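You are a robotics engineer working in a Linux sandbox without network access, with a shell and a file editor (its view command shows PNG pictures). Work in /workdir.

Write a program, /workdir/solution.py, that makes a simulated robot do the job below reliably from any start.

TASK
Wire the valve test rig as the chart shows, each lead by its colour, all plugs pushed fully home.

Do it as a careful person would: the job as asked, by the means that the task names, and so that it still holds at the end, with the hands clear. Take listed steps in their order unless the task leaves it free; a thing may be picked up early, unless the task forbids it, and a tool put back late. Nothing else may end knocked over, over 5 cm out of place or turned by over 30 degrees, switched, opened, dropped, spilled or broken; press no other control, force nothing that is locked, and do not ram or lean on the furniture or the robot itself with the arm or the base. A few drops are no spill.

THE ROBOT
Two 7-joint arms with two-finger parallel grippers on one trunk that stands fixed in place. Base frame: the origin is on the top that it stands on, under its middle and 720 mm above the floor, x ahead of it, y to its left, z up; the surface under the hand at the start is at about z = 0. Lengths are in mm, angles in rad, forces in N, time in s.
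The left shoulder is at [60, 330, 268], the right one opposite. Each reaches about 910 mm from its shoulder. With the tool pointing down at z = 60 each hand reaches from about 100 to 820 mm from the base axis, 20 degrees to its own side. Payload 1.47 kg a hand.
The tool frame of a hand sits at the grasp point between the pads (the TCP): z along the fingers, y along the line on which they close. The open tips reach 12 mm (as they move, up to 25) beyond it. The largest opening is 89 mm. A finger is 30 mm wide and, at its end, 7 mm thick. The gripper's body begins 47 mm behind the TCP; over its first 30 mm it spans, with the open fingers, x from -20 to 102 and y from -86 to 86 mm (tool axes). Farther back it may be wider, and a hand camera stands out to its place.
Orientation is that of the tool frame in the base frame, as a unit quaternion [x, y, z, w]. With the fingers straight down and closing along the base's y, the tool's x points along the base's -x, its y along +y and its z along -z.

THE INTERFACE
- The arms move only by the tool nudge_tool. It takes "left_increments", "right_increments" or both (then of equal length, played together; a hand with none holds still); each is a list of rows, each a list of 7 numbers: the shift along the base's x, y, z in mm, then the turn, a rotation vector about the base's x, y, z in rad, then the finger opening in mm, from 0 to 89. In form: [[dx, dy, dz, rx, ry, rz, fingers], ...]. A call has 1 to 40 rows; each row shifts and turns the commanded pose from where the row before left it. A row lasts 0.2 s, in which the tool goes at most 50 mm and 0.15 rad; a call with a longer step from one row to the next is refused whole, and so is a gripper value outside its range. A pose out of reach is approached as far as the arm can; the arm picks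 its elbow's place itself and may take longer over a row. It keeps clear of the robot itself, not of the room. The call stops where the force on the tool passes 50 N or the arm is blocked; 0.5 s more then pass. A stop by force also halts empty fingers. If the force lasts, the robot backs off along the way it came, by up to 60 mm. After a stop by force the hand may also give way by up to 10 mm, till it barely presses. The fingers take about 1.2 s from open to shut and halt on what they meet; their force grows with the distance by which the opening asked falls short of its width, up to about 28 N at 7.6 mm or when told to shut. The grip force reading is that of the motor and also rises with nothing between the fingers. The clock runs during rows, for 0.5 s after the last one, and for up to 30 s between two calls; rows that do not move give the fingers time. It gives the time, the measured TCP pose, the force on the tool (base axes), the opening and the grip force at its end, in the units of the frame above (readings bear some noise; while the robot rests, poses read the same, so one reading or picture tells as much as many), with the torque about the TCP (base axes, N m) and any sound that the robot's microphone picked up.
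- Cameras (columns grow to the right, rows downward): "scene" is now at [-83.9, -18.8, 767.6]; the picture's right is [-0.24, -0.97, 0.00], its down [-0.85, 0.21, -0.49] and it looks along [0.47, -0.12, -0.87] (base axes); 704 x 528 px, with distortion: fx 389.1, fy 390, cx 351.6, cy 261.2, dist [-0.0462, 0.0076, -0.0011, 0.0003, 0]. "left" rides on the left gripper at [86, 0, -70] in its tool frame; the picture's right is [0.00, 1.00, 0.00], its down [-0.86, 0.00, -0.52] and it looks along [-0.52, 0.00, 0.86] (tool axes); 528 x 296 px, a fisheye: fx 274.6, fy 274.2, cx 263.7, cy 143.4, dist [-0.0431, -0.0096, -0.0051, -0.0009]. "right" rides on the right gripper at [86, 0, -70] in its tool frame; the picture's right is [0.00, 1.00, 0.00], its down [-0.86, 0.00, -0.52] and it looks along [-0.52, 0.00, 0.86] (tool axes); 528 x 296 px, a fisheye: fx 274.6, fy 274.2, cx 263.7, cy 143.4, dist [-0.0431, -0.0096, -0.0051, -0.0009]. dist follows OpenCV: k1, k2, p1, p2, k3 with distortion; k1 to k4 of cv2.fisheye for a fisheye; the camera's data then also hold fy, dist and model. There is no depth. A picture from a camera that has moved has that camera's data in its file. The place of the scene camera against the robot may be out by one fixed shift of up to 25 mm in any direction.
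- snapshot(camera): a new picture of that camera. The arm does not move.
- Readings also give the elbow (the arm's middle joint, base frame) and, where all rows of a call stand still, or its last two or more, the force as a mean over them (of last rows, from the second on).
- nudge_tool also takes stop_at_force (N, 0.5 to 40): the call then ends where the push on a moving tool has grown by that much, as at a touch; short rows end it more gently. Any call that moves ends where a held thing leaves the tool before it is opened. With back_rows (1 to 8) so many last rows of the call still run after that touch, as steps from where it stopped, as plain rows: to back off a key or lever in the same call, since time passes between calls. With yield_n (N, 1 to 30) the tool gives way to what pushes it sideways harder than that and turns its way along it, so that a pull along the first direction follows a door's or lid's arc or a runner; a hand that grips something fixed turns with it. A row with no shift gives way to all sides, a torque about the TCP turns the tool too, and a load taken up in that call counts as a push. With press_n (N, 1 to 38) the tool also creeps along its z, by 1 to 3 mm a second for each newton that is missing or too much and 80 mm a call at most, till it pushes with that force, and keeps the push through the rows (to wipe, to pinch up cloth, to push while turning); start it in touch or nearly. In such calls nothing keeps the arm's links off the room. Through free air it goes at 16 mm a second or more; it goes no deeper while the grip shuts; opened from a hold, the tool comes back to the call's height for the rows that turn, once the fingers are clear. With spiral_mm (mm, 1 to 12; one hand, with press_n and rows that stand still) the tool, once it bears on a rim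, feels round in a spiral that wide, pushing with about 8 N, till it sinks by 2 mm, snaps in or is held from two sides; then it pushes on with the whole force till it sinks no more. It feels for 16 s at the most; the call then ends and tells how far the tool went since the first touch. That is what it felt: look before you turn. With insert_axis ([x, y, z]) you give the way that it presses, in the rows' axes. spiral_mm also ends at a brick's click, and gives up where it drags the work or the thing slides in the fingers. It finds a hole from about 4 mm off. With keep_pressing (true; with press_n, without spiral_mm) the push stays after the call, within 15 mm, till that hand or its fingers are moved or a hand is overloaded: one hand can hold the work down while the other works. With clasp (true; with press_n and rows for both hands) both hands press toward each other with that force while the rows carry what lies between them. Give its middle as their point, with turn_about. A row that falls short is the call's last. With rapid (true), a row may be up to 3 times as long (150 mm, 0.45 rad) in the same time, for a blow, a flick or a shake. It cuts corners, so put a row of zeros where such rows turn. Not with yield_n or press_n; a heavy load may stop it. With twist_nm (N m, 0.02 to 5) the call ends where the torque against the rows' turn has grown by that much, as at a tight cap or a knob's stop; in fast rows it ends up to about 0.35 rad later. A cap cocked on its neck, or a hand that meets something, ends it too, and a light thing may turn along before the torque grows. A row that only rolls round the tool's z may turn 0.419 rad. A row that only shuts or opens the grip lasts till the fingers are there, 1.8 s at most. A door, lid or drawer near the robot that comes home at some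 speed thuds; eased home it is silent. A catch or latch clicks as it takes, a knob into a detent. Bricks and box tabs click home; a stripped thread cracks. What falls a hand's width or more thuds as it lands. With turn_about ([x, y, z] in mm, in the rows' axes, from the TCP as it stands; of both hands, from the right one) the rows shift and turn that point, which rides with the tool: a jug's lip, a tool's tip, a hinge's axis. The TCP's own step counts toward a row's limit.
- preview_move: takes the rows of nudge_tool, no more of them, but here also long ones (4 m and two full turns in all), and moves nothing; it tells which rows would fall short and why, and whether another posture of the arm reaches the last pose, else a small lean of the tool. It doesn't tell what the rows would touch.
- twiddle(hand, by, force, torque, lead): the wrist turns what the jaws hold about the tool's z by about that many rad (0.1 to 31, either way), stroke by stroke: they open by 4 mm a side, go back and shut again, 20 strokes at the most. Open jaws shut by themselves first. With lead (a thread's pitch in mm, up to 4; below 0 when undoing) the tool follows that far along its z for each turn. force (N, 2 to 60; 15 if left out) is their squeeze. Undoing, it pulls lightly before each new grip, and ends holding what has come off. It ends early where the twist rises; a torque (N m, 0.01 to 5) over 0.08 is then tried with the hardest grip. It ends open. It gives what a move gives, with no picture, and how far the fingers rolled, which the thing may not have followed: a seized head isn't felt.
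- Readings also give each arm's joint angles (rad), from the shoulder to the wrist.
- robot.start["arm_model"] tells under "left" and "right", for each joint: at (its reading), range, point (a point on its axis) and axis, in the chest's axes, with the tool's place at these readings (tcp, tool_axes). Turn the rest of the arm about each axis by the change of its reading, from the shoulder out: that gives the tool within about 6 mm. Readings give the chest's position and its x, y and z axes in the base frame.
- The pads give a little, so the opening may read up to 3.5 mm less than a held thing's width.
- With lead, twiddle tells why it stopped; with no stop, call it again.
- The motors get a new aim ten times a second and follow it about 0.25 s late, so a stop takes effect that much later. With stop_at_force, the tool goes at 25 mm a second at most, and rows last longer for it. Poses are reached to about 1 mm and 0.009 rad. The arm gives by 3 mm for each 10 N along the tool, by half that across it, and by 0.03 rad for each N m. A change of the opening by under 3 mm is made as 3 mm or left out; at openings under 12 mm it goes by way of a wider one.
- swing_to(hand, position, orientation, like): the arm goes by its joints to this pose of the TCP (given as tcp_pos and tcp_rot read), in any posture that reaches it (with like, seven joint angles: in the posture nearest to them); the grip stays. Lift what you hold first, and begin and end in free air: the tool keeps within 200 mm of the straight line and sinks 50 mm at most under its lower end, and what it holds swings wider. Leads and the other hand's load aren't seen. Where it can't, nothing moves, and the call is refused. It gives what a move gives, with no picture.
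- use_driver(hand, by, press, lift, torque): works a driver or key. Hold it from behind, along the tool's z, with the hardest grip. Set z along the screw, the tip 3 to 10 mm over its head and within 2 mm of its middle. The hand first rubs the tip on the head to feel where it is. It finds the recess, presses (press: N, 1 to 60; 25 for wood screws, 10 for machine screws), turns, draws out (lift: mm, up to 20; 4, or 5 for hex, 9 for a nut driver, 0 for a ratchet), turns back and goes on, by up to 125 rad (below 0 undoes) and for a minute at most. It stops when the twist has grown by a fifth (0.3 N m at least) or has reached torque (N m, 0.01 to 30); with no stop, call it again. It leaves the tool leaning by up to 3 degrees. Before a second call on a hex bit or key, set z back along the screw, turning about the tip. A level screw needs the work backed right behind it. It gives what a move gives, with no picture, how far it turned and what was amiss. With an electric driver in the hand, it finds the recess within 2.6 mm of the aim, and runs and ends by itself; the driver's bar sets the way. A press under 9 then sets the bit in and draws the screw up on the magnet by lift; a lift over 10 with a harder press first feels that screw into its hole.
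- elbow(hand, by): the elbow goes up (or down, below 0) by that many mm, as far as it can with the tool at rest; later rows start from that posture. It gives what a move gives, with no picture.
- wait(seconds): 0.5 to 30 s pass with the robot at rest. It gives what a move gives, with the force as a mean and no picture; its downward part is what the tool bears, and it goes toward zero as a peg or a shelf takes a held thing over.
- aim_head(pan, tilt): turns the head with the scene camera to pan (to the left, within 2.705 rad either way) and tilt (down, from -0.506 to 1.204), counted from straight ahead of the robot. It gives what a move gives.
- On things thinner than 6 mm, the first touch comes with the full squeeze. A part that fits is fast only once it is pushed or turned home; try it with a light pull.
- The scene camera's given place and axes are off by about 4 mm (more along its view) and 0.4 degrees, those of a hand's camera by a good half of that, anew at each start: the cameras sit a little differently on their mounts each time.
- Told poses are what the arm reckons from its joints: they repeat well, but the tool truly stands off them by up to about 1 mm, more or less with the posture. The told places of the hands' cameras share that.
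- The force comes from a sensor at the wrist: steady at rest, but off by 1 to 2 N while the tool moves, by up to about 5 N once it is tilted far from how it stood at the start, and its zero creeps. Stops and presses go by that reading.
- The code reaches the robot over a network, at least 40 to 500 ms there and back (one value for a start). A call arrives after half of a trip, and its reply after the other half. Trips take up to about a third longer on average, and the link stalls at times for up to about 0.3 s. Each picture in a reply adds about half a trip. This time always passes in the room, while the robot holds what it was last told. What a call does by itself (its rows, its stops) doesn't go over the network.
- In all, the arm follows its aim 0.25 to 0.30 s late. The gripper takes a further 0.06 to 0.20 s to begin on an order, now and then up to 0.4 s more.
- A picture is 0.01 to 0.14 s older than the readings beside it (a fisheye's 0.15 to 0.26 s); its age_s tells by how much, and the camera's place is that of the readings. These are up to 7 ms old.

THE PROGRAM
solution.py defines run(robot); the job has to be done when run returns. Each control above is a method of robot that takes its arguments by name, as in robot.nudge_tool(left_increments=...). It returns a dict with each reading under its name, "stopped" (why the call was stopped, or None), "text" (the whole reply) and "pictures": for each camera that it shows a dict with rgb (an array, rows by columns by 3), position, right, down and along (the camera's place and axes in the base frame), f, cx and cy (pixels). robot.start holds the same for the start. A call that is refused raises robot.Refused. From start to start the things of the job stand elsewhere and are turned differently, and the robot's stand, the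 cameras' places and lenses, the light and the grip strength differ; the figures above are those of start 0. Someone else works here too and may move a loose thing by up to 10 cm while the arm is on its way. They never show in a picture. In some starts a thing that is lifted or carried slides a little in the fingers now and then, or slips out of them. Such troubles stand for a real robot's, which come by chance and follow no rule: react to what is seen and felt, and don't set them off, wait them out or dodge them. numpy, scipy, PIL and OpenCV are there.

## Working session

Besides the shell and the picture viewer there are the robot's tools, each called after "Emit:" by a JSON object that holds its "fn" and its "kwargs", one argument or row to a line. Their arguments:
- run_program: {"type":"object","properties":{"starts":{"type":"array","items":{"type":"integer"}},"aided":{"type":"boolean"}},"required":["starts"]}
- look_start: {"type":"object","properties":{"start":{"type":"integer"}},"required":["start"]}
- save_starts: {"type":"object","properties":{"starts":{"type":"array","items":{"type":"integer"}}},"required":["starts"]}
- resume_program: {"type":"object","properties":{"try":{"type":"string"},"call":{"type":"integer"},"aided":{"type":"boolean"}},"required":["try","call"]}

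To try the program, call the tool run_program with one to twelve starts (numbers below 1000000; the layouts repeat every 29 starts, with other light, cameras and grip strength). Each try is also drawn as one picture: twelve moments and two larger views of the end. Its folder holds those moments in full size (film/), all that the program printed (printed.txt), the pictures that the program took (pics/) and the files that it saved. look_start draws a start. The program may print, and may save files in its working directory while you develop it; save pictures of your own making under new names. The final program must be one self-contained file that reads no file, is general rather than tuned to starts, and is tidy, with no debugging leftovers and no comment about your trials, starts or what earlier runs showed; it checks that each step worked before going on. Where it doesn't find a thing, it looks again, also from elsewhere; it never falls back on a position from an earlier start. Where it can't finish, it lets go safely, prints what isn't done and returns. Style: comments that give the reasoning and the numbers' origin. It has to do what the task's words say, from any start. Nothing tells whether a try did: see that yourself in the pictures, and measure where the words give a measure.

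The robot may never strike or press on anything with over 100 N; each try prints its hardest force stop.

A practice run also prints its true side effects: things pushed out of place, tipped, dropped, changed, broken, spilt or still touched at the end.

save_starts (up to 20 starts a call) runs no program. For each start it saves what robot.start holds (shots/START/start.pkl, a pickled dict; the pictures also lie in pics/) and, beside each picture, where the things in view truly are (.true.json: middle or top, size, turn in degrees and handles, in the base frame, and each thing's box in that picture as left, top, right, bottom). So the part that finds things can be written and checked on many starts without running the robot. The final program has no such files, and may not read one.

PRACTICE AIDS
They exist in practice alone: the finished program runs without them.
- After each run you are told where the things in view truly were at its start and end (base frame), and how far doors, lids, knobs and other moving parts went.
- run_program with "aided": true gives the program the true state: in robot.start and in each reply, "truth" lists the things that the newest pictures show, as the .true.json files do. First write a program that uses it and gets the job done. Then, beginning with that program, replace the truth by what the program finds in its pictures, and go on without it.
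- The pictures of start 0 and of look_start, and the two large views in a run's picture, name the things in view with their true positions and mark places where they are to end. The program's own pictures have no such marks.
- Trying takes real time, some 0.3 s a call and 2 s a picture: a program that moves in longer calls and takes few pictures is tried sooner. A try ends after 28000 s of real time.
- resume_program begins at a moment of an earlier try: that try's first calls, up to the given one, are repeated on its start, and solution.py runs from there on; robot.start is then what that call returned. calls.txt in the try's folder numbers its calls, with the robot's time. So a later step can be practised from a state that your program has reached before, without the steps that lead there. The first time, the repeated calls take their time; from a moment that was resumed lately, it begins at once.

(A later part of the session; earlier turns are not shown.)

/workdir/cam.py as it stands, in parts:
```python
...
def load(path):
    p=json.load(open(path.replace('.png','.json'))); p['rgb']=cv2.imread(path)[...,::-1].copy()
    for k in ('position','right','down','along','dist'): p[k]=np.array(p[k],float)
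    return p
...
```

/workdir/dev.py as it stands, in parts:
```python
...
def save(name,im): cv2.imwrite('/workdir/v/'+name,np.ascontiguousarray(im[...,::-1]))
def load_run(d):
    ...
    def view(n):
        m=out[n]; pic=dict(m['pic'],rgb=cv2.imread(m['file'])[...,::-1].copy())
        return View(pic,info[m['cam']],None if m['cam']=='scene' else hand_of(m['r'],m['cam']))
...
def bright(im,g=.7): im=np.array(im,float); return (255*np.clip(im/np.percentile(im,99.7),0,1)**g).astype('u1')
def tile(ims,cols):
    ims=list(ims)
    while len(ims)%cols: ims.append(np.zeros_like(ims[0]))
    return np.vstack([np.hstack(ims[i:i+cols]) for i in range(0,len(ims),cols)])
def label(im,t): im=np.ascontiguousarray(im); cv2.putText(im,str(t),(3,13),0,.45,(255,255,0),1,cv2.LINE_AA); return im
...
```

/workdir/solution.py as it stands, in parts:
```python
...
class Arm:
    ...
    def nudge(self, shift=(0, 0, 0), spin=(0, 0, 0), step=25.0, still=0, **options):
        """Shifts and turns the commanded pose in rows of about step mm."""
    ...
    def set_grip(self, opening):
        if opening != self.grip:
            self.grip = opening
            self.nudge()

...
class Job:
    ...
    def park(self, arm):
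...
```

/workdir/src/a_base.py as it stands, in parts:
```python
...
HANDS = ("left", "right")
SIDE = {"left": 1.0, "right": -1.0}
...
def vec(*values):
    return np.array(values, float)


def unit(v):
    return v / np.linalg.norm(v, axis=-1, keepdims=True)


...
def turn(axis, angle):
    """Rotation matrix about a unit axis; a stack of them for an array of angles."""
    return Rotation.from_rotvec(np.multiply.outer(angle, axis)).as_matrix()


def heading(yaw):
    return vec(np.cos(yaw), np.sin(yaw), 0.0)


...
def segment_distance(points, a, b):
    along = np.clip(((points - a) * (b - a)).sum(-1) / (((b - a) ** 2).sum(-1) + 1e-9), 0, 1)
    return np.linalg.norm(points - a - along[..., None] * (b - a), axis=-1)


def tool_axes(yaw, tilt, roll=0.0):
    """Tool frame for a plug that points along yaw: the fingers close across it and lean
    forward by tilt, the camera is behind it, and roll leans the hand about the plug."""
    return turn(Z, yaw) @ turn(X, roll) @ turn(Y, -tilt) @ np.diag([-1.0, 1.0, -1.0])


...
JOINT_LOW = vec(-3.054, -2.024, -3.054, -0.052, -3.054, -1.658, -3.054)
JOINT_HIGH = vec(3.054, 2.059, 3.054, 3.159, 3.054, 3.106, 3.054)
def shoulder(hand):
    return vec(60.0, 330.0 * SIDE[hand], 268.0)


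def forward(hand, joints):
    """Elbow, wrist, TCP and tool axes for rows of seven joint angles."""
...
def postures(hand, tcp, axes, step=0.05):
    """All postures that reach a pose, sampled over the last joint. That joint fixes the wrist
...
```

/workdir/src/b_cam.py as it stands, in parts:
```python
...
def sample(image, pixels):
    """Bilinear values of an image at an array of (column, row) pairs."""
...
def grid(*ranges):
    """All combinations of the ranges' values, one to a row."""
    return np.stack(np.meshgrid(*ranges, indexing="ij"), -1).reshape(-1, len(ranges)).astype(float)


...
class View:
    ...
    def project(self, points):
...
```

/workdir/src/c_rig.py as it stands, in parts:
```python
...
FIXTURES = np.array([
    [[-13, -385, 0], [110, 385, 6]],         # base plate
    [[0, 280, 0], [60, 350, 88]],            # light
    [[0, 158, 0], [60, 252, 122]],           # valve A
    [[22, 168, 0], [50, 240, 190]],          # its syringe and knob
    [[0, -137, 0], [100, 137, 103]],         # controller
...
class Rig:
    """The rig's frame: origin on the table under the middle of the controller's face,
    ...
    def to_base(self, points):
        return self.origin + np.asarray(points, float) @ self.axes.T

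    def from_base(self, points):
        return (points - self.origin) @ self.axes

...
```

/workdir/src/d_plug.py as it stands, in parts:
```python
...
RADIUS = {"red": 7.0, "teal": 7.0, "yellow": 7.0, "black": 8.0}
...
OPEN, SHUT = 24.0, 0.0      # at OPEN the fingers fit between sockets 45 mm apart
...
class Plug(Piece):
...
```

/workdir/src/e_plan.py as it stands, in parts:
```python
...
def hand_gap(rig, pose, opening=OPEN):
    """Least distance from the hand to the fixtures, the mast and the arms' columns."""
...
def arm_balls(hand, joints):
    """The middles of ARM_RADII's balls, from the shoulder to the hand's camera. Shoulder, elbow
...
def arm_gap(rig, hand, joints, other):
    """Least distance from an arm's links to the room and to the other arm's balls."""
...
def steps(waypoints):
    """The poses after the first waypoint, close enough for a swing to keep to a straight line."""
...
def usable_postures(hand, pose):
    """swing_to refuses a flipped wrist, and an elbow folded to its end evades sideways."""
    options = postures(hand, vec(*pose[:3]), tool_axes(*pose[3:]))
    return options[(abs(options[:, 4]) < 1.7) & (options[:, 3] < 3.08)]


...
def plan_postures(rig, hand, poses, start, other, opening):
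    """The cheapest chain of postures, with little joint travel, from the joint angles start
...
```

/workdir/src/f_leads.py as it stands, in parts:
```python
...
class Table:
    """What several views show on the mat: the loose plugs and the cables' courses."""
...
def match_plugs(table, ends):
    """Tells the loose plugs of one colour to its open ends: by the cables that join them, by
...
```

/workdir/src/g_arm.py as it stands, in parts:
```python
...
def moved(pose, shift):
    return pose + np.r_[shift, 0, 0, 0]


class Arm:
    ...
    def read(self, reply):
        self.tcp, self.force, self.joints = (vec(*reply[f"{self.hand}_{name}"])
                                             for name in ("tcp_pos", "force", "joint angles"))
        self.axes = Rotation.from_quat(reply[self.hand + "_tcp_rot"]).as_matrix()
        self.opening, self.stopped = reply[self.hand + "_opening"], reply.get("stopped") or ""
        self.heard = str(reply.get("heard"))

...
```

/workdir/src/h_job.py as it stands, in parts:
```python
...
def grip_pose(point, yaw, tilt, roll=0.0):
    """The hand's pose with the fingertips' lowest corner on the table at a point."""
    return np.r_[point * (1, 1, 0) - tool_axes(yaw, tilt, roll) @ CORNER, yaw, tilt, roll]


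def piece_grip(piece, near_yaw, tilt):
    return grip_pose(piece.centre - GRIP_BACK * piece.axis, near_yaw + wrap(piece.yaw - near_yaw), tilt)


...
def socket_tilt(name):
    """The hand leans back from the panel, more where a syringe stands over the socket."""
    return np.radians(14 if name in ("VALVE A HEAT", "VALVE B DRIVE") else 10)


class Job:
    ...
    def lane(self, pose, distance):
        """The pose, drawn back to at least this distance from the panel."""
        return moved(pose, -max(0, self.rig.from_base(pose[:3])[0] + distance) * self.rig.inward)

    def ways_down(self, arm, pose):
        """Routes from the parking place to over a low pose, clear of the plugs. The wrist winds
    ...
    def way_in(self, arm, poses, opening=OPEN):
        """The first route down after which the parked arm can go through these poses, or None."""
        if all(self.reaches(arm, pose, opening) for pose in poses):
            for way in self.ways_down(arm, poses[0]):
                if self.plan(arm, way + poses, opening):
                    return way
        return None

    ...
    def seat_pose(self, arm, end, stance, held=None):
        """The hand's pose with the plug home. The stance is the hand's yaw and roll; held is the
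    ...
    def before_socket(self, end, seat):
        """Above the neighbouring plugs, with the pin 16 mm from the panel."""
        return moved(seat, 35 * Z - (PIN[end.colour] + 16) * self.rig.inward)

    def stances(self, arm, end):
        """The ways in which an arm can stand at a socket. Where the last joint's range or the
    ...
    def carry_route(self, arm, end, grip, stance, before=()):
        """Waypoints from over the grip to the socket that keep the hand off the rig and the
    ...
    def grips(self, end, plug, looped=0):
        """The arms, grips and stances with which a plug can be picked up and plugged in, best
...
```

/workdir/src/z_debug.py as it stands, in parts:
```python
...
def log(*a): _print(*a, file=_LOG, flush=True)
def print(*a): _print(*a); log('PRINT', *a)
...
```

```bash
cd /workdir && cat >> dev.py <<'E'
class Stub:
    class Refused(Exception): pass
def restore(d,n):
    """the job of a run just after its survey at call n"""
    M=pickle.load(open(d+'/meta.pkl','rb')); st=M['states'][n]; rig,P,view=load_run(d)
    rb=Stub(); rb.start=pickle.load(open('/workdir/shots/0/start.pkl','rb')); job=Job(rb); job.rig,job.scene_mount=Rig(*st['rig']),st['scene']
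    for e,x in zip(job.ends,st['ends']):
        vars(e).update({k:v for k,v in x.items() if k in vars(e)}); e.plug=x['plug'] and Plug(*x['plug'])
    job.rig.boxes=np.array([*FIXTURES,*(e.box for e in job.ends if e.seated)])
    for a,k in zip(job.arms,(2,3)):
        a.read({**rb.start,**P[n+k]['r']}); a.mount=st[a.hand]; a.grip=OPEN; a.aim_error=st['aim'][k-2]
    job.table=Table(job.rig,[view(n+k) for k in (1,2,3)])
    for c in RADIUS: match_plugs(job.table,[e for e in job.ends if e.colour==c])
    return job
def end_of(job,name): return [e for e in job.ends if e.name==name][0]
def why(job,arm,wp,opening=24):
    other=job.arms[arm is job.arms[0]]; ob=arm_balls(other.hand,other.joints)[0]; P=steps([arm.pose]+wp)
    for n in range(1,len(P)+1):
        if not plan_postures(job.rig,arm.hand,P[:n],arm.joints,ob,opening):
            p=P[n-1]; Q=usable_postures(arm.hand,tuple(p)); g=arm_gap(job.rig,arm.hand,Q,ob) if len(Q) else [0]
            return f'{arm.hand} fails at {n}/{len(P)} {p[:3].round()} {np.degrees(p[3:]).round()} hand {hand_gap(job.rig,p,opening):.0f} n {len(Q)} best gap {max(g):.0f}'
    return 'fine'
E
cat > t32.py <<'E'
exec(open('dev.py').read())
job=restore('runs/018_start0',276); e=end_of(job,'LIGHT'); print(job.rig.from_base(e.plug.centre),np.degrees(e.plug.yaw),e.awkward)
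for arm in job.arms:
    print(arm.hand,np.degrees(job.stances(arm,e)))
    for st in job.stances(arm,e)[:1]:
        g=piece_grip(e.plug,-0.6,socket_tilt(e.name)); g[3]+=st[0]; w=job.way_in(arm,[g]); print(bool(w))
        seat=job.seat_pose(arm,e,st); front=job.before_socket(e,seat); lifted=moved(g,75*Z)
        for distance, share in grid((100, 150), (0.5,0)):
            route=[lifted,job.lane(lifted+share*(front-lifted),distance),job.lane(front,100),front]
            print([round(hand_gap(job.rig,p)) for p in steps(route)],why(job,arm,(w or [])+[g]+route+[moved(front,-35*Z),seat]))
print(len(list(job.grips(e,e.plug))))
E
python3 t32.py
```

```text
[-156.45   79.5     7.  ] -97.12183031695122 True
left [[ -0.   0.]
 [ -0. -15.]
 [ -0.  15.]
 [ -0. -27.]
 [ -0.  27.]]
True
[81, 59, 57, 57, 32] fine
[100, 92, 78, 66, 57, 32] fine
[102, 97, 75, 57, 32] fine
[100, 92, 78, 66, 57, 32] fine
right [[  -0.    0.]
 [  -0.  -15.]
 [  -0.   15.]
 [  -0.  -27.]
 [  -0.   27.]
 [-360.   27.]]
True
[81, 59, 57, 57, 32] fine
[100, 92, 78, 66, 57, 32] fine
[102, 97, 75, 57, 32] fine
[100, 92, 78, 66, 57, 32] fine
9
```

```bash
cd /workdir && cat > t32.py <<'E'
exec(open('dev.py').read())
d='runs/018_start0'; job=restore(d,248); e=end_of(job,'LIGHT'); arm,grip,st=next(job.grips(e,e.plug)); print(arm.hand,grip,st)
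P=load_run(d)[1]; arm.read({**job.robot.start,**P[267]['r']}); print(arm.pose,arm.joints)
g=arm.pose; seat=job.seat_pose(arm,e,st); front=job.before_socket(e,seat); lifted=moved(g,75*Z)
route=[lifted,job.lane(lifted+.5*(front-lifted),100),job.lane(front,100),front]
print(why(job,arm,route+[moved(front,-35*Z),seat])); print(job.carry_route(arm,e,g,st) is None, e.mate.seated)
for p in steps([g]+route): print(p.round(2),usable_postures(arm.hand,tuple(p))[:,6].round(1)[[0,-1]],len(usable_postures(arm.hand,tuple(p))))
Q=usable_postures(arm.hand,tuple(steps([g]+route)[0])); print(Q[np.argsort(abs(Q-arm.joints).max(1))[:5]])
E
python3 t32.py
```

```text
right [268.8  -48.88  27.13  -1.62   0.17   0.  ] (np.float64(-4.336808689942018e-19), np.float64(0.0))
[267.8  -50.5   27.6   -1.71   0.17   0.  ] [ 1.04  0.12 -0.07  2.56 -0.12  0.62 -0.37]
right fails at 1/9 [268. -50.  65.] [-98.  10.   0.] hand 80 n 80 best gap 158
True False
[267.8  -50.5   65.1   -1.71   0.17   0.  ] [-1.5  0.5] 80
[267.8  -50.5  102.6   -1.71   0.17   0.  ] [-1.5  0.5] 80
[293.62 -55.57 100.7   -1.28   0.17   0.  ] [-1.9  0. ] 78
[319.43 -60.63  98.8   -0.85   0.17   0.  ] [-2.4 -0.5] 76
[321.59 -65.7   96.89  -0.43   0.17   0.  ] [-2.8 -0.9] 76
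[323.75 -70.76  94.99  -0.     0.17   0.  ] [-3.   2.1] 68
[371.07 -70.76  94.99  -0.     0.17   0.  ] [-3.  -1.5] 59
[[ 2.29  0.02 -1.32  2.54 -0.08  0.75 -0.4 ]
 [-0.36  0.02  1.32  2.54 -0.15  0.75 -0.35]
 [ 2.46  0.07 -1.49  2.54 -0.02  0.74 -0.45]
 [ 2.5   0.11 -1.52  2.54  0.05  0.74 -0.5 ]
 [ 2.51  0.15 -1.53  2.54  0.11  0.75 -0.55]]
```

```bash
cd /workdir && cat >> dev.py <<'E'
def top_view(rig,v,x0=-330,x1=20,y0=-560,y1=560,s=2):
    P=rig.to_base(grid(np.arange(x1,x0,-s),np.arange(y1,y0,-s),[3])); im=sample(np.asarray(v.picture['rgb']),v.project(P)); return im.reshape(len(np.arange(x1,x0,-s)),-1,3)
def story(d,upto=10**6,pick=None,cols=2,name='a.png'):
    rig,M,view=load_run(d); L=[l for l in open(d+'/log.txt') if l.startswith(('SURVEY','DO'))]; ims=[]
    for l,nx in zip(L,L[1:]+['']):
        if l.startswith('SURVEY') and int(l.split()[1])<=upto:
            n=int(l.split()[1]); ims.append(label(bright(top_view(rig,view(n+1))),f"{n} "+(nx.split(' socket')[0].split(' ',2)[2] if nx.startswith('DO') else '')))
    save(name,tile(ims if pick is None else [ims[k] for k in pick],cols))
E
python3 -c "
exec(open('dev.py').read()); story('runs/018_start9',pick=[0,1,2,5,7,9,10,11,12,14])"
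```

```text
(no output)
```

View /workdir/v/a.png

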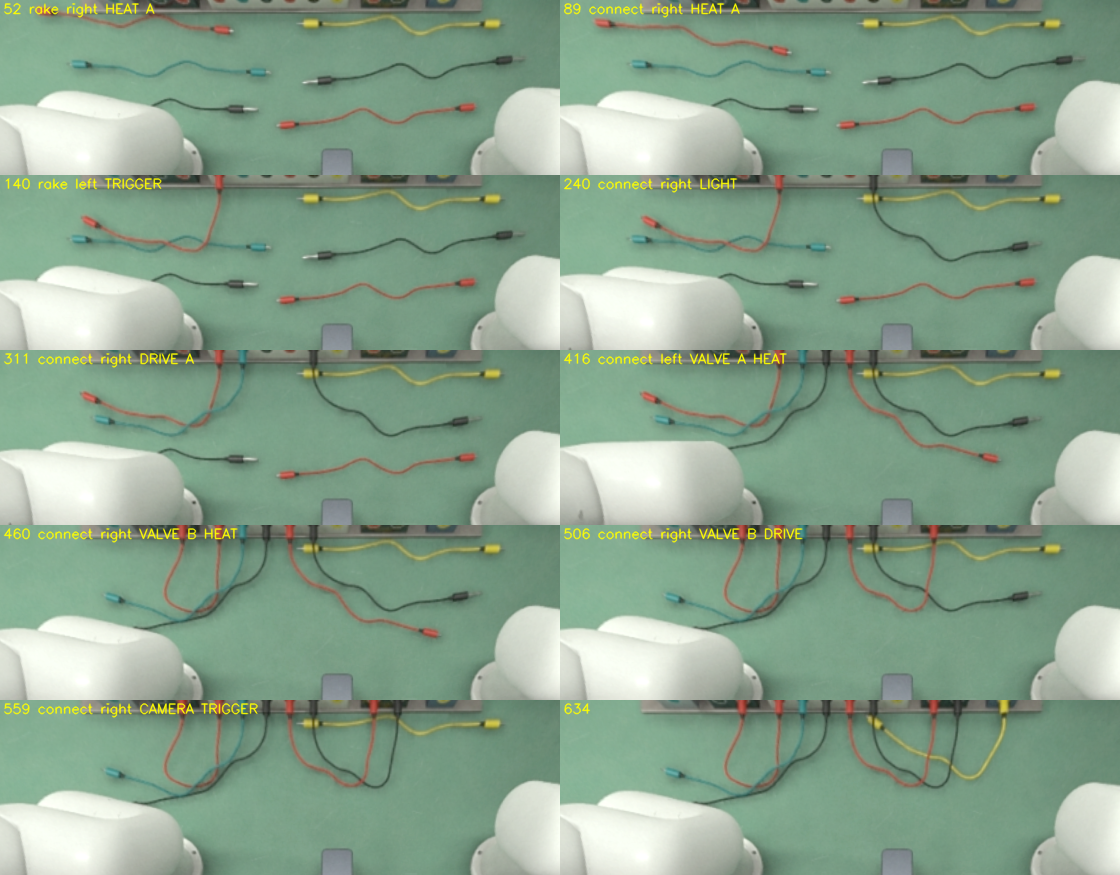

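```bash
cd /workdir && grep -E '^SURVEY' runs/018_start9/log.txt | tail -4 | cut -c1-160; python3 -c "
exec(open('dev.py').read()); rig,M,view=load_run('runs/018_start9'); ns=[n for n in M if n>634 and M[n]['cam']=='left'][:4]
save('a.png',tile([label(bright(view(n).picture['rgb']),n) for n in ns],2))
job=restore('runs/018_start9',634); e=end_of(job,'LIGHT POWER'); print(e.plug.centre,np.degrees(e.plug.yaw))
for arm in job.arms:
    print(arm.hand,np.degrees(job.stances(arm,e)).round().tolist())
    for st in job.stances(arm,e)[:1]:
        g=piece_grip(e.plug,0.6,socket_tilt(e.name)); g[3]+=st[0]; w=job.way_in(arm,[g]); print(bool(w),why(job,arm,job.ways_down(arm,g)[0]+[g]))
"
```

```text
SURVEY 559 TRIGGER:(-31,-65,89|0.61) VADRIVE:(-193,296,104|0.89) LIGHTPOWER:(-126,330,74|0.82) CAMERATRIGGER:(-34,-419,-89|0.79)
SURVEY 603 TRIGGER:(-29,-70,-126|0.56) VADRIVE:(-193,296,104|0.89) LIGHTPOWER:(-126,330,74|0.81)
SURVEY 634 TRIGGER:(-28,-71,-126|0.53) VADRIVE:(-193,296,105|0.89) LIGHTPOWER:(-126,330,74|0.84)
SURVEY 669 TRIGGER:(-28,-72,50|0.81) VADRIVE:(-193,296,104|0.90) LIGHTPOWER:(-126,332,74|0.89)
[247.71 441.95   7.  ] 74.28380275608647
left [[0.0, 0.0], [360.0, 0.0], [0.0, -15.0], [360.0, -15.0], [0.0, 15.0], [360.0, 15.0], [0.0, -27.0], [360.0, -27.0], [0.0, 27.0]]
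False left fails at 5/6 [245. 433.  65.] [74. 10.  0.] hand 71 n 2 best gap 105
right [[0.0, 27.0]]
False right fails at 8/11 [245. 433. 165.] [74. 10.  0.] hand 75 n 0 best gap 0
```

View /workdir/v/a.png

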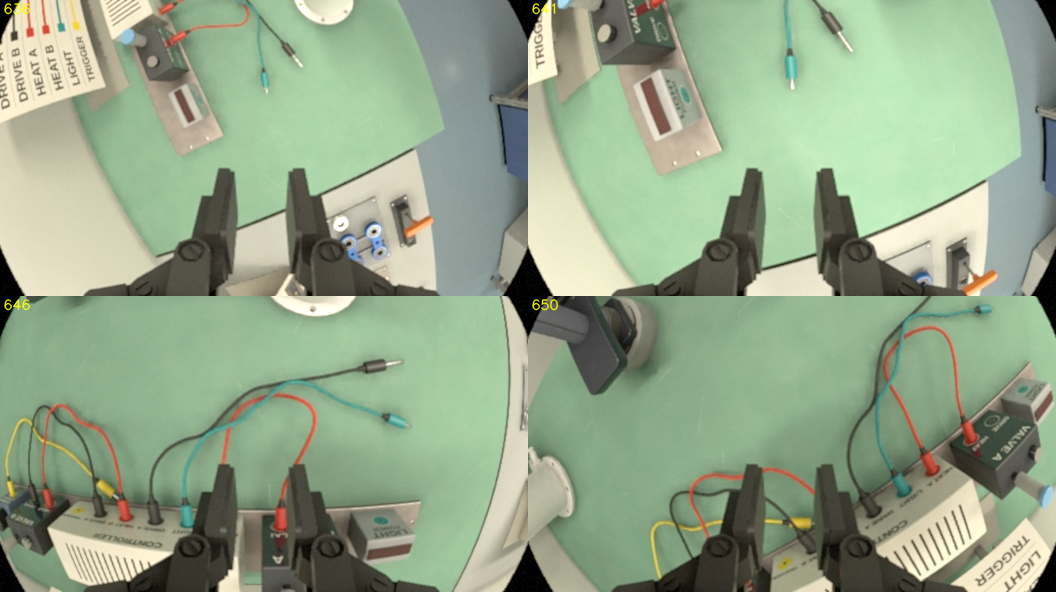

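```bash
cd /workdir && ls runs; cat src/x_exp3.py src/x_exp2.py | cut -c1-200; grep -l REFUSED runs/*/log.txt runs/*/printed.txt 2>/dev/null; grep -il "refus\|no way" runs/0[01][0-5]*/printed.txt
```

```text
002_start1
004_start0
005_start0
006_start0
006_start2
007_start0
008_start0
009_start0
010_start0
011_start0
012_start0
012_start1
012_start2
012_start3
012_start4
012_start5
012_start6
012_start7
012_start8
012_start9
013_start0
014_start0
015_start2
015_start4
015_start5
016_start4
017_start4
018_start0
018_start16
018_start4
018_start9

np.set_printoptions(precision=1,suppress=True,linewidth=200)
LOG=open('log.txt','w')
def log(*a): print(*a,file=LOG,flush=True)
def run(robot):
    st={'r':robot.start}; d=np.radians; rig=Rig(423.7,-137.6)
    def cur(h): r=st['r']; return np.array(r[h+'_tcp_pos'])
    def swing(h,p,R):
        Q=postures(h,p,R); c=posture_cost(rig,h,Q)+(Q[:,6]>0.8)*20+(abs(Q[:,4])>1.7)*20
        st['r']=robot.swing_to(hand=h,position=[float(v) for v in p],orientation=Rotation.from_matrix(R).as_quat().tolist(),like=Q[c.argmin()].tolist())
    def move(h,dd,op,step=20,**kw):
        n=int(np.ceil(np.linalg.norm(dd)/step)) or 1
        st['r']=robot.nudge_tool(**{h+'_increments':[list(dd/n)+[0,0,0,op]]*n},**kw); return st['r']
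    def probe(h,tag,p,R,op,dist):
        swing(h,p,R); move(h,0*X,op)
        r=move(h,dist*X,op,step=2,stop_at_force=2.5)
        log(tag,(cur(h)-rig.origin),bool(r['stopped']),r[h+'_force'])
        move(h,p-cur(h),op)
    swing('left',vec(280,300,450),tool_axes(d(20),d(-20)))
    h='right'
    swing(h,vec(300,-150,200),tool_axes(d(-90),0))
    for z in (125,110,95,80,70,60,45): probe(h,'side ctrl',vec(345,-150,z),tool_axes(d(-90),0),24,70)
    probe(h,'side ctrl closed',vec(345,-150,45),tool_axes(d(-90),0),0,70)
    move(h,60*Z,24)
    for z in (45,): probe(h,'side valve',vec(345,-345,z),tool_axes(d(-90),0),24,70)
    move(h,vec(-30,0,80),0)
    for name,y in (('heatB',-182.5),('driveB',-227.5),('cam',-315),('ctrl',-112.5)):
        for t in (0,6,12):
            try: probe(h,f'{name} tilt {t}',vec(360,-137.6+y,61+15*np.sin(d(t))-3),tool_axes(0,d(t)),14,60)
            except Exception as e: log(name,t,str(e)[:80])
    move(h,vec(-30,0,80),0); swing(h,vec(280,-330,450),tool_axes(d(-20),d(-20)))
    h='left'
    for name,y in (('heatA',182.5),('driveA',227.5),('light',315)):
        swing(h,vec(330,-137.6+y,140),tool_axes(0,0))
        for t in (0,6,12):
            try: probe(h,f'{name} tilt {t}',vec(360,-137.6+y,61+15*np.sin(d(t))-3),tool_axes(0,d(t)),14,60)
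            except Exception as e: log(name,t,str(e)[:80])

np.set_printoptions(precision=2,suppress=True,linewidth=200)
LOG=open('log.txt','w')
def log(*a): print(*a,file=LOG,flush=True)
def run(robot):
    h=HAND
    def err(r): return Rotation.from_matrix(Rotation.from_quat(r[h+'_tcp_rot']).as_matrix()@tool_axes(0,np.radians(12)).T).as_rotvec()
    def rep(tag,r):
        log(tag,r['time'],np.array(r[h+'_tcp_pos']),'F',r[h+'_force'],'w',(err(r)*1000).round(0),r[h+'_opening'],r.get('heard',''),(r['stopped'] or '')[28:70],r.get('the %s tool went since the first t
        return r
    def step(d,op=0,hold=2,n=1,w=(0,0,0),**kw):
        return rep(str(np.round(d,1)),robot.nudge_tool(**{h+'_increments':[[float(v)/n for v in list(d)+list(w)]+[op]]*n+[[0]*6+[op]]*hold},**kw))
    def truth(): log([ (t['name'],t['centre']) for t in robot.snapshot(camera=h).get('truth',[]) if 'teal plug' in t['name'] and t['centre'][2]>25])
    r=step((0,0,0))
    p=np.array(r[h+'_tcp_pos'])
    r=step(np.round((0,AIM[0]-p[1],AIM[1]-p[2]),1).tolist()); truth()
    r=step((10,0,0),n=20,hold=0,stop_at_force=2); truth()
    r=step((0,0,0),n=3,hold=0,press_n=8,spiral_mm=4,insert_axis=[1,0,0]); truth()
    r=step((0,0,0))
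    for k in range(N):
        F=np.array(r[h+'_force'])
        r=step((2,.3*F[1],.3*F[2]),w=-.6*err(r))
        if abs(r[h+'_force'][0])>36 or r.get('heard'): break
    truth()
    r=step((-8,0,0)); r=step((-2,0,0)); r=step((-2,0,0)); r=step((-2,0,0)); r=step((-2,0,0))
    r=step((0,0,0),op=22); r=step((0,0,30),op=22); truth()
HAND='left'; AIM=(176.9,61.4); N=30
runs/016_start4/log.txt
runs/018_start16/log.txt
runs/018_start9/log.txt
runs/012_start0/printed.txt
runs/012_start1/printed.txt
runs/012_start2/printed.txt
runs/012_start3/printed.txt
runs/012_start4/printed.txt
runs/012_start5/printed.txt
runs/012_start6/printed.txt
runs/012_start7/printed.txt
runs/012_start8/printed.txt
runs/012_start9/printed.txt
runs/014_start0/printed.txt
```

```bash
cd /workdir && grep -ih "refus\|no way" runs/012_start[0-3]/printed.txt runs/014_start0/printed.txt | cut -c1-200 | head -8; python3 -c "
exec(open('dev.py').read())
for p,yaw in (((245,433,165),74),((245,433,28),74),((200,410,28),100)):
    Q=postures('left',vec(*p),tool_axes(np.radians(yaw),.17),0.1); Q=Q[(abs(Q[:,2])<1.7)&(abs(Q[:,0])<2.2)]; Q=Q[np.argsort(Q[:,4])]; print(p); print(np.c_[Q,forward('left',Q)[0]][::4].round(1))
"
```

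```text
refused right [ 250. -225.  190.] it found no way there; nothing moved
refused right [ 250. -225.  190.] it found no way there; nothing moved
refused right [ 250. -225.  190.] it found no way there; nothing moved
refused right [ 250. -225.  190.] it found no way there; nothing moved
no way for the right arm
(245, 433, 165)
[[  -1.    -0.5    0.5    2.6   -3.    -0.8    0.7   36.1  239.2  550.5]
 [  -1.5   -0.6    0.7    2.6   -2.7   -0.9    0.3   79.6  182.9  526. ]
 [  -1.8   -0.9    0.9    2.7   -2.4   -1.1   -0.1  146.3  133.9  474.6]
 [  -2.1   -1.3    0.9    2.8   -2.2   -1.4   -0.5  244.7  119.2  368.2]
 [   0.5   -1.5   -0.7    2.9   -0.9    1.6   -1.4 -167.9  510.   333.5]
 [   0.    -1.2   -0.4    3.    -0.5    1.2   -1.8 -190.   348.9  428.5]
 [  -0.5   -1.1    0.1    3.    -0.     1.1   -2.2 -152.5  217.4  443.4]
 [  -0.9   -1.2    0.5    3.     0.4    1.2   -2.6  -84.3  109.2  405.9]
 [   1.4   -1.2   -1.     2.8    2.1   -1.6    2.4   46.   597.   398.9]
 [   0.9   -0.7   -0.8    2.7    2.4   -1.1    2.    -8.5  491.8  508.3]
 [   0.4   -0.5   -0.5    2.6    2.6   -0.9    1.6  -14.2  394.2  549. ]
 [  -0.2   -0.4   -0.     2.6    2.9   -0.8    1.2    0.8  317.7  559.5]]
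(245, 433, 28)
[[  1.2   0.2  -1.7   2.7  -3.   -0.3   0.8 125.  301.3 557.1]
 [ -1.9  -0.2   1.4   2.7  -2.8  -0.3   0.6 128.1 292.3 555.3]
 [ -1.9  -0.3   1.3   2.8  -2.5  -0.4   0.2 136.2 270.3 549.5]
 [ -2.   -0.5   1.3   2.9  -2.2  -0.5  -0.2 154.1 235.2 534. ]
 [ -2.1  -1.    1.4   2.9  -1.7  -0.9  -0.6 227.8 145.7 430.7]
 [  1.4  -0.4  -1.4   2.9   2.   -0.6   2.4  92.1 432.8 545.5]
 [  1.3  -0.1  -1.3   2.8   2.4  -0.4   2.  102.3 366.8 560.3]
 [ -1.4  -0.    1.2   2.8   2.7  -0.3   1.6 111.4 337.5 561.1]
 [ -1.8  -0.1   1.6   2.7   2.8  -0.3   1.4 115.3 327.2 560.5]
 [ -1.9  -0.1   1.6   2.7   3.   -0.3   1.2 118.8 318.2 559.6]]
(200, 410, 28)
[[ -1.5  -0.2   1.2   2.8  -3.   -0.4   1.3 107.9 276.5 556.9]
 [ -1.7  -0.4   1.2   2.9  -2.7  -0.4   0.9 115.7 250.8 549.5]
 [ -1.7  -0.5   1.2   2.9  -2.4  -0.5   0.5 129.7 216.2 534.1]
 [ -1.9  -0.8   1.2   3.   -2.   -0.7   0.1 165.9 158.2 486.8]
 [  1.3  -0.4  -1.2   3.    2.1  -0.6   2.9  86.7 431.1 546.7]
 [  1.   -0.1  -0.9   2.9   2.4  -0.4   2.5  89.1 362.4 562.5]
 [ -0.4  -0.1   0.4   2.9   2.7  -0.4   2.1  95.3 325.8 563.5]]
```

```bash
cd /workdir && cat > src/x_exp4.py <<'E'

np.set_printoptions(precision=2,suppress=True,linewidth=200)
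def run(robot):
    job=Job(robot); job.rig=Rig(423,-138); d=np.radians
    for arm in job.arms: job.park(arm); arm.set_grip(24)
    for arm in job.arms:
        h,s=arm.hand,arm.side; home=(arm.pose,arm.joints)
        def rep(t): print(h[0],t,arm.tcp.round(),arm.joints,arm.stopped[:60])
        def sw(q):
            _,_,p,R=forward(h,q)
            try: arm.read(robot.swing_to(hand=h,position=p[0].tolist(),orientation=Rotation.from_matrix(R[0]).as_quat().tolist(),like=q.tolist())); rep('swing'); return True
            except robot.Refused as e: print(h[0],'refused',q,str(e)[:60]); return False
        def flip(p,yaw,sign):
            Q=postures(h,vec(*p)*(1,s,1),tool_axes(d(yaw)*s,.17),0.02); Q=Q[(abs(Q[:,2])<1.3)&(abs(Q[:,0])<2)&(Q[:,4]*sign>2)]
            return Q[(abs(Q[:,4]-sign*2.8)+.2*abs(Q[:,2])).argmin()]
        q=flip((245,380,200),60,1)
        if not sw(q):
            for k in np.linspace(arm.joints,q,7)[1:]:
                if not sw(k): break
        if abs(arm.joints[4])>2:
            sw(flip((235,400,103),70,1))
            for v in ((0,0,-60),(-25,0,0),(-25,0,0),(-25,0,0),(-20,0,0),(0,0,60)):
                try: arm.nudge(v,step=10); rep('nudge')
                except Setback as e: print(e)
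            sw(flip((235,400,103),70,1)); sw(flip((245,380,200),60,1))
        sw(home[1])
E
cat src/[a-w]_*.py src/x_exp4.py > solution.py
```

```text
(no output)
```

Emit:
{"fn": "run_program", "kwargs": {
  "starts": [0],
  "aided": true
}}

```text
start 0: the program ran to its end; ended at 63 s after 30 calls; force stops 0; side effects: none; picture: runs/019_start0/film.png
truly, at the start (base frame, mm): black lead middle [288.0, -375.0, 3.0]; black plug middle [298.0, -186.0, 8.0], turned 7.0 degrees; black plug middle [277.0, -563.0, 8.0], turned 39.0 degrees; black lead middle [202.0, 99.0, 3.0]; black plug middle [197.0, -89.0, 8.0], turned 163.0 degrees; black plug middle [203.0, 288.0, 8.0], turned 171.0 degrees; red lead middle [375.0, 128.0, 3.0]; red plug middle [364.0, -50.0, 7.0], turned 171.0 degrees; red plug middle [384.0, 306.0, 7.0], turned 162.0 degrees; red lead middle [164.0, -257.0, 3.0]; red plug middle [160.0, -78.0, 7.0], turned 56.0 degrees; red plug middle [166.0, -435.0, 7.0], turned 41.0 degrees; teal lead middle [291.0, 119.0, 3.0]; teal plug middle [268.0, -60.0, 7.0], turned 11.0 degrees; teal plug middle [313.0, 298.0, 7.0], turned 167.0 degrees; yellow lead middle [363.0, -415.0, 3.0]
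truly, at the end (base frame, mm): black lead middle [288.0, -375.0, 3.0]; black plug middle [298.0, -186.0, 8.0], turned 7.0 degrees; black plug middle [277.0, -563.0, 8.0], turned 39.0 degrees; black lead middle [202.0, 99.0, 3.0]; black plug middle [197.0, -89.0, 8.0], turned 163.0 degrees; black plug middle [203.0, 288.0, 8.0], turned 171.0 degrees; red lead middle [375.0, 128.0, 3.0]; red plug middle [364.0, -50.0, 7.0], turned 171.0 degrees; red plug middle [384.0, 306.0, 7.0], turned 162.0 degrees; red lead middle [164.0, -257.0, 3.0]; red plug middle [160.0, -78.0, 7.0], turned 56.0 degrees; red plug middle [166.0, -435.0, 7.0], turned 41.0 degrees; teal lead middle [291.0, 119.0, 3.0]; teal plug middle [268.0, -60.0, 7.0], turned 11.0 degrees; teal plug middle [313.0, 298.0, 7.0], turned 167.0 degrees; yellow lead middle [363.0, -415.0, 3.0]
l swing [245. 380. 200.] [ 0.33 -0.53 -0.24  2.6   2.81 -1.01  1.34] 
l swing [234. 400. 103.] [ 0.11 -0.33 -0.15  2.77  2.8  -0.65  1.46] 
l nudge [235. 400.  43.] [ 0.07 -0.12 -0.07  2.83  2.69 -0.4   1.63] 
l nudge [210. 400.  43.] [ 0.07 -0.2  -0.06  2.92  2.68 -0.4   1.65] 
l nudge [185. 399.  43.] [-0.49 -0.3   0.32  2.97  2.99 -0.37  1.18] 
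l nudge [186. 399.  43.] [-0.49 -0.3   0.32  2.96  2.99 -0.38  1.18] 
l nudge [186. 399.  43.] [-0.49 -0.3   0.32  2.96  2.99 -0.38  1.18] 
l nudge [185. 399. 103.] [-0.23 -0.53  0.06  2.92  2.95 -0.68  1.18] 
l swing [235. 399. 103.] [ 0.1  -0.32 -0.15  2.77  2.8  -0.65  1.45] 
l swing [245. 380. 200.] [ 0.33 -0.53 -0.24  2.61  2.81 -1.01  1.34] 
l swing [280. 262. 450.] [ 0.51 -0.47 -0.23  1.8   0.07  2.11 -2.64] 
r swing [ 245. -380.  200.] [ 0.33 -0.53 -0.24  2.6   2.82 -1.01  1.33] 
r swing [ 235. -400.  103.] [ 0.11 -0.32 -0.16  2.77  2.8  -0.66  1.45] 
r nudge [ 235. -400.   43.] [ 0.08 -0.11 -0.08  2.83  2.7  -0.41  1.62] 
r nudge [ 210. -400.   43.] [ 0.07 -0.2  -0.07  2.92  2.68 -0.4   1.65] 
r nudge [ 185. -400.   43.] [-0.42 -0.29  0.28  2.97  2.94 -0.38  1.25] 
r nudge [ 185. -400.   43.] [-0.42 -0.29  0.27  2.97  2.94 -0.38  1.25] 
r nudge [ 185. -400.   43.] [-0.42 -0.29  0.27  2.97  2.94 -0.38  1.25] 
r nudge [ 185. -399.  103.] [-0.28 -0.52  0.08  2.91  2.97 -0.67  1.15] 
r swing [ 235. -400.  103.] [ 0.1  -0.32 -0.15  2.77  2.8  -0.65  1.44] 
r swing [ 245. -380.  200.] [ 0.33 -0.53 -0.24  2.61  2.81 -1.01  1.34] 
r swing [ 281. -537.  450.] [ 0.57 -0.57 -0.94  1.6  -0.18  2.1  -2.24]
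```

```bash
cd /workdir && cp -r src src_v2 && python3 -c "
exec(open('dev.py').read()); rig,M,view=load_run('runs/018_start4'); ims=[label(bright(view(n).picture['rgb']),n) for n in (156,752)]
story('runs/018_start4',pick=[0,2,5,11,20,22],name='b.png'); b=cv2.imread('v/b.png')[...,::-1]; story('runs/018_start16',pick=[0,2,6,15],name='b.png'); c=cv2.imread('v/b.png')[...,::-1]
save('a.png',np.vstack([np.pad(tile(ims,2),((0,0),(0,64),(0,0))),b,c]))"
```

```text
(no output)
```

View /workdir/v/a.png

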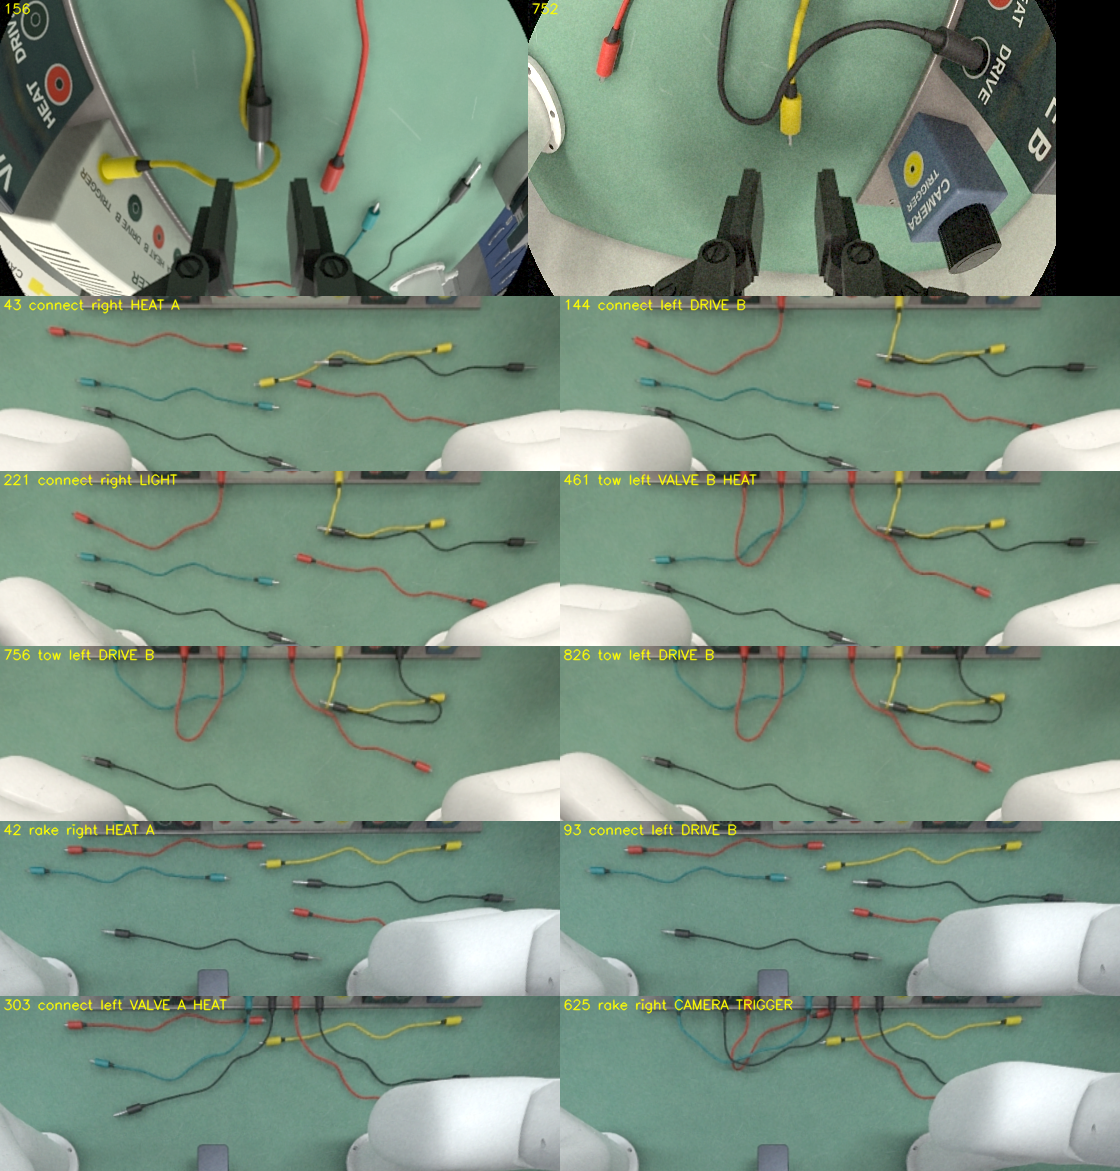

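```bash
cd /workdir && grep -h "stopped" runs/01[68]_*/log.txt | grep -v ' stop ' | sed -E 's/.*(stopped.*)/\1/; s/[0-9]+/N/g' | sort | uniq -c | head; grep -h "stopped" runs/01[68]_*/log.txt | sed -E 's/.*(stopped.*)/\1/; s/[0-9.]+/N/g' | sort | uniq -c | sort -rn | head -5; grep -h -o "HEARD.*" runs/01[68]_*/log.txt | cut -c1-30 | sort | uniq -c
cat > src/e_plan.py <<'E'


# -------------------------------------------------------------------- clearance and paths

# A pose is (x, y, z, yaw, tilt, roll) of the TCP. Along a route yaw is not wrapped, so that it
# also tells which way round the hand turns.

# The shut hand as balls in the tool frame: x, y, z, radius, and how far each moves along y
# for a millimetre of opening.
HAND_BALLS = np.array(
    [[x, y * side, z, r, spread * side] for side in (1, -1) for x, y, z, r, spread in (
        (8, 0, 17, 8, 0.5), (-8, 0, 17, 8, 0.5), (8, 6, -5, 9, 0.5), (-8, 6, -5, 9, 0.5),  # fingers
        (0, 10, -26, 18, 0.5), (0, 39, -50, 19.5, 0.25), (0, 15, -55, 20, 0),              # links
        (0, 33, -80, 22, 0), (0, 16, -115, 38, 0), (-43, 12, -94, 16, 0))]                 # body
    + [[88, 0, -72, 24, 0], [50, 0, -85, 24, 0], [0, 0, -165, 48, 0]])           # camera, flange
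ARM_RADII = vec(60, 60, 80, 62, 62, 60, 60, 75, 70, 55, 52, 66, 30)
COLUMN_RADIUS = 60.0
BODY_RADIUS = 78.0          # the robot itself stops the gripper's axis this far from a column


def column_gap(points, hands=HANDS):
    return np.min([segment_distance(points, shoulder(hand) * (1, 1, 0), shoulder(hand))
                   for hand in hands], 0) - COLUMN_RADIUS


def hand_gap(rig, pose, opening=OPEN):
    """Least distance from the hand to the fixtures, the mast and the arms' columns."""
    axes = tool_axes(*pose[3:])
    balls = pose[:3] + (HAND_BALLS[:, :3] + HAND_BALLS[:, 4:] * opening * Y) @ axes.T
    return min((np.minimum(rig.gap(balls), column_gap(balls)) - HAND_BALLS[:, 3]).min(),
               column_gap(pose[:3] - 60 * axes[:, 2]) - BODY_RADIUS)


def arm_balls(hand, joints):
    """The middles of ARM_RADII's balls, from the shoulder to the hand's camera. Shoulder, elbow
    and forearm bulge along their joints' axes."""
    elbow, wrist, tcp, axes = forward(hand, joints)
    hinge = turn(Z, -SIDE[hand] * np.atleast_2d(joints)[:, 0]) @ Y
    across, near = unit(np.cross(elbow - shoulder(hand), wrist - elbow)), (2 * elbow + wrist) / 3
    on_hand = [tcp + axes @ point for point in (-247 * Z, -160 * Z, -60 * Z, vec(88, 0, -72))]
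    return np.stack([shoulder(hand) + 75 * hinge, shoulder(hand) - 75 * hinge,
                     (shoulder(hand) + elbow) / 2, elbow + 80 * across, elbow - 80 * across,
                     near + 55 * across, near - 55 * across, (elbow + 2 * wrist) / 3, wrist]
                    + on_hand, 1)


def arm_gap(rig, hand, joints, other):
    """Least distance from an arm's links to the room and to the other arm, which stands at the
    joint angles other."""
    balls, other_hand = arm_balls(hand, joints), HANDS[hand == HANDS[0]]
    links = balls[:, 2:10]
    gap = np.minimum.reduce([rig.gap(links), links[..., 2] - 40, column_gap(links, [other_hand])])
    apart = (cdist(balls.reshape(-1, 3), arm_balls(other_hand, other)[0]) - ARM_RADII).min(1)
    return np.minimum((gap - ARM_RADII[2:10]).min(1),
                      (apart.reshape(balls.shape[:2]) - ARM_RADII).min(1))


def joint_move_is_clear(rig, hand, a, b, other):
    """Whether the joints can go straight from a to b with the hand high above the leads."""
    joints = np.linspace(a, b, int(abs(b - a).max() / 0.1) + 2)
    balls = arm_balls(hand, joints)[:, 10:]
    room = np.minimum.reduce([rig.gap(balls), column_gap(balls) - 12, balls[..., 2] - 120])
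    return (room - ARM_RADII[10:]).min() > 3 and arm_gap(rig, hand, joints, other).min() > 10


def steps(waypoints):
    """Poses along a route, close enough for a swing to keep to a straight line."""
    poses = [waypoints[0]]
    for a, b in zip(waypoints, waypoints[1:]):
        stride = 70 if min(a[2], b[2]) < 160 else 110
        count = int(max(np.linalg.norm((b - a)[:3]) / stride, abs(b - a)[3:].max() / 0.45)) + 1
        poses += list(np.linspace(a, b, count + 1)[1:])
    return poses


@lru_cache(4096)
def rate_postures(rig, hand, pose, other):
    """The usable postures for a pose, and their costs. Cheap is an upright elbow with room round
    it, no joint near its end and a wrist that is not straight."""
    options = postures(hand, vec(*pose[:3]), tool_axes(*pose[3:]))
    options = options[(options[:, 3] < 3.06) & (abs(options[:, 5]) > 0.2)]
    margin = np.minimum(options - JOINT_LOW, JOINT_HIGH - options)
    margin[:, 3] *= 2           # the elbow works close to its end all over this table
    margin[:, 5] = np.minimum(margin[:, 5], abs(options[:, 5]))
    cost = (8 * (np.maximum(0.5 - margin, 0) ** 2).sum(1) + options ** 2 @ (0.1, 0, 0.1, 0, 0.05, 0, 0)
            + ((566 - forward(hand, options)[0][:, 2]) / 120) ** 2)
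    options, cost = options[cost < 9], cost[cost < 9]
    gap = arm_gap(rig, hand, options, other) if len(options) else cost
    return options[gap > 10], (cost + 3 * np.maximum(1 - gap / 50, 0) ** 2)[gap > 10]


def plan_postures(rig, hand, poses, other, start=None, finish=None):
    """The cheapest chain of postures through closely spaced poses, with little joint travel, or
    None. It begins at the joint angles start, and ends where the joints can go straight on to
    finish, if these are given."""
    layers, links, total = [], [], 0.0
    for pose in poses:
        if start is not None and not layers:
            options, cost = start[None], np.zeros(1)
        else:
            options, cost = rate_postures(rig, hand, tuple(pose), tuple(other))
        if layers and len(options):
            # With the upper arm upright, joints 1 and 3 trade against each other so fast that
            # the sampled postures lie wider apart.
            limit = 1.5 if len(layers[-1]) == 1 and abs(layers[-1][0, 1]) < 0.25 else 0.75
            way = total + np.where(cdist(options, layers[-1], "chebyshev") < limit,
                                   3 * cdist(options, layers[-1], "sqeuclidean"), np.inf)
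            cost = cost + way.min(1)
            links.append(way.argmin(1))
        if not np.isfinite(cost).any():
            return None
        total = cost
        layers.append(options)
    if finish is not None:
        total = total + 0.1 * ((layers[-1] - finish) ** 2).sum(1)
    for index in np.argsort(total)[:np.isfinite(total).sum():3][:12]:
        if finish is None or joint_move_is_clear(rig, hand, layers[-1][index], finish, other):
            chain = [layers[-1][index]]
            for options, link in zip(layers[-2::-1], links[::-1]):
                index = link[index]
                chain.append(options[index])
            return chain[::-1]
    return None
E
cat > t33.py <<'E'
exec(open('dev.py').read())
CORNER=vec(15,0,24.9); rig=Rig(423,0)
print('least distance of a cable from the panel for pinches; columns ctrl, valve, camera, light')
for tilt,skew,op in ((0.1,0,17),(.52,0,17),(.52,.25,18),(.52,.4,20),(.52,.6,22),(.52,.75,24),(.6,.6,22),(.6,.75,24),(.6,.9,27)):
    out=[]
    for y in (50,205,-315,315):
        yaw=-np.pi/2+skew
        out.append(next(x for x in range(10,100) if hand_gap(rig,grip_pose(rig.to_base([-x,y,0])-1.5/np.tan(tilt)*heading(yaw),yaw,tilt),op)>2))
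    print(tilt,skew,out, 'camera z',(grip_pose(0*X,0,tilt)[:3]+tool_axes(0,tilt)@vec(88,0,-72))[2].round())
for roll in (0,.1,.14,.2):
    print('plug roll',roll,[next(x for x in range(10,100) if hand_gap(rig,grip_pose(rig.to_base([-x,y,0]),-np.pi/2,.17,roll))>2) for y in (50,205,-315,315)])
E
python3 t33.py
```

```text
      5 stopped in row N (left hand): it sank and bears again, or is held from two sides; the comm
     12 stopped in row N (left hand): the force on the tool changed by as much as was asked; the 
      1 stopped in row N (left hand): the force on the tool changed by as much as was asked; the c
      1 stopped in row N (right hand): it sank and bears again, or is held from two sides; the com
      2 stopped in row N (right hand): the arm was blocked (forearm on something outside); the co
     14 stopped in row N (right hand): the arm was blocked (forearm on something outside); the com
     11 stopped in row N (right hand): the force on the tool changed by as much as was asked; the
      1 stopped in row N (right hand): the force on the tool changed by as much as was asked; the 
     88 stopped in row N (left hand): the force on the tool changed by as much as was asked; the 
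     53 stopped in row N (right hand): the force on the tool changed by as much as was asked; the
     14 stopped in row N (right hand): the arm was blocked (forearm on something outside); the com
      5 stopped in row N (right hand): the force on the tool changed by as much as was asked; the 
      5 stopped in row N (left hand): it sank and bears again, or is held from two sides; the comm
     33 HEARD snap 
least distance of a cable from the panel for pinches; columns ctrl, valve, camera, light
0.1 0 [65, 65, 65, 65] camera z 89.0
0.52 0 [65, 65, 65, 65] camera z 48.0
0.52 0.25 [58, 58, 57, 57] camera z 48.0
0.52 0.4 [52, 52, 51, 51] camera z 48.0
0.52 0.6 [44, 44, 40, 40] camera z 48.0
0.52 0.75 [37, 36, 32, 31] camera z 48.0
0.6 0.6 [41, 40, 37, 33] camera z 39.0
0.6 0.75 [33, 32, 31, 31] camera z 39.0
0.6 0.9 [30, 30, 30, 30] camera z 39.0
plug roll 0 [67, 67, 67, 67]
plug roll 0.1 [59, 59, 59, 59]
plug roll 0.14 [56, 56, 56, 56]
plug roll 0.2 [51, 51, 51, 51]
```

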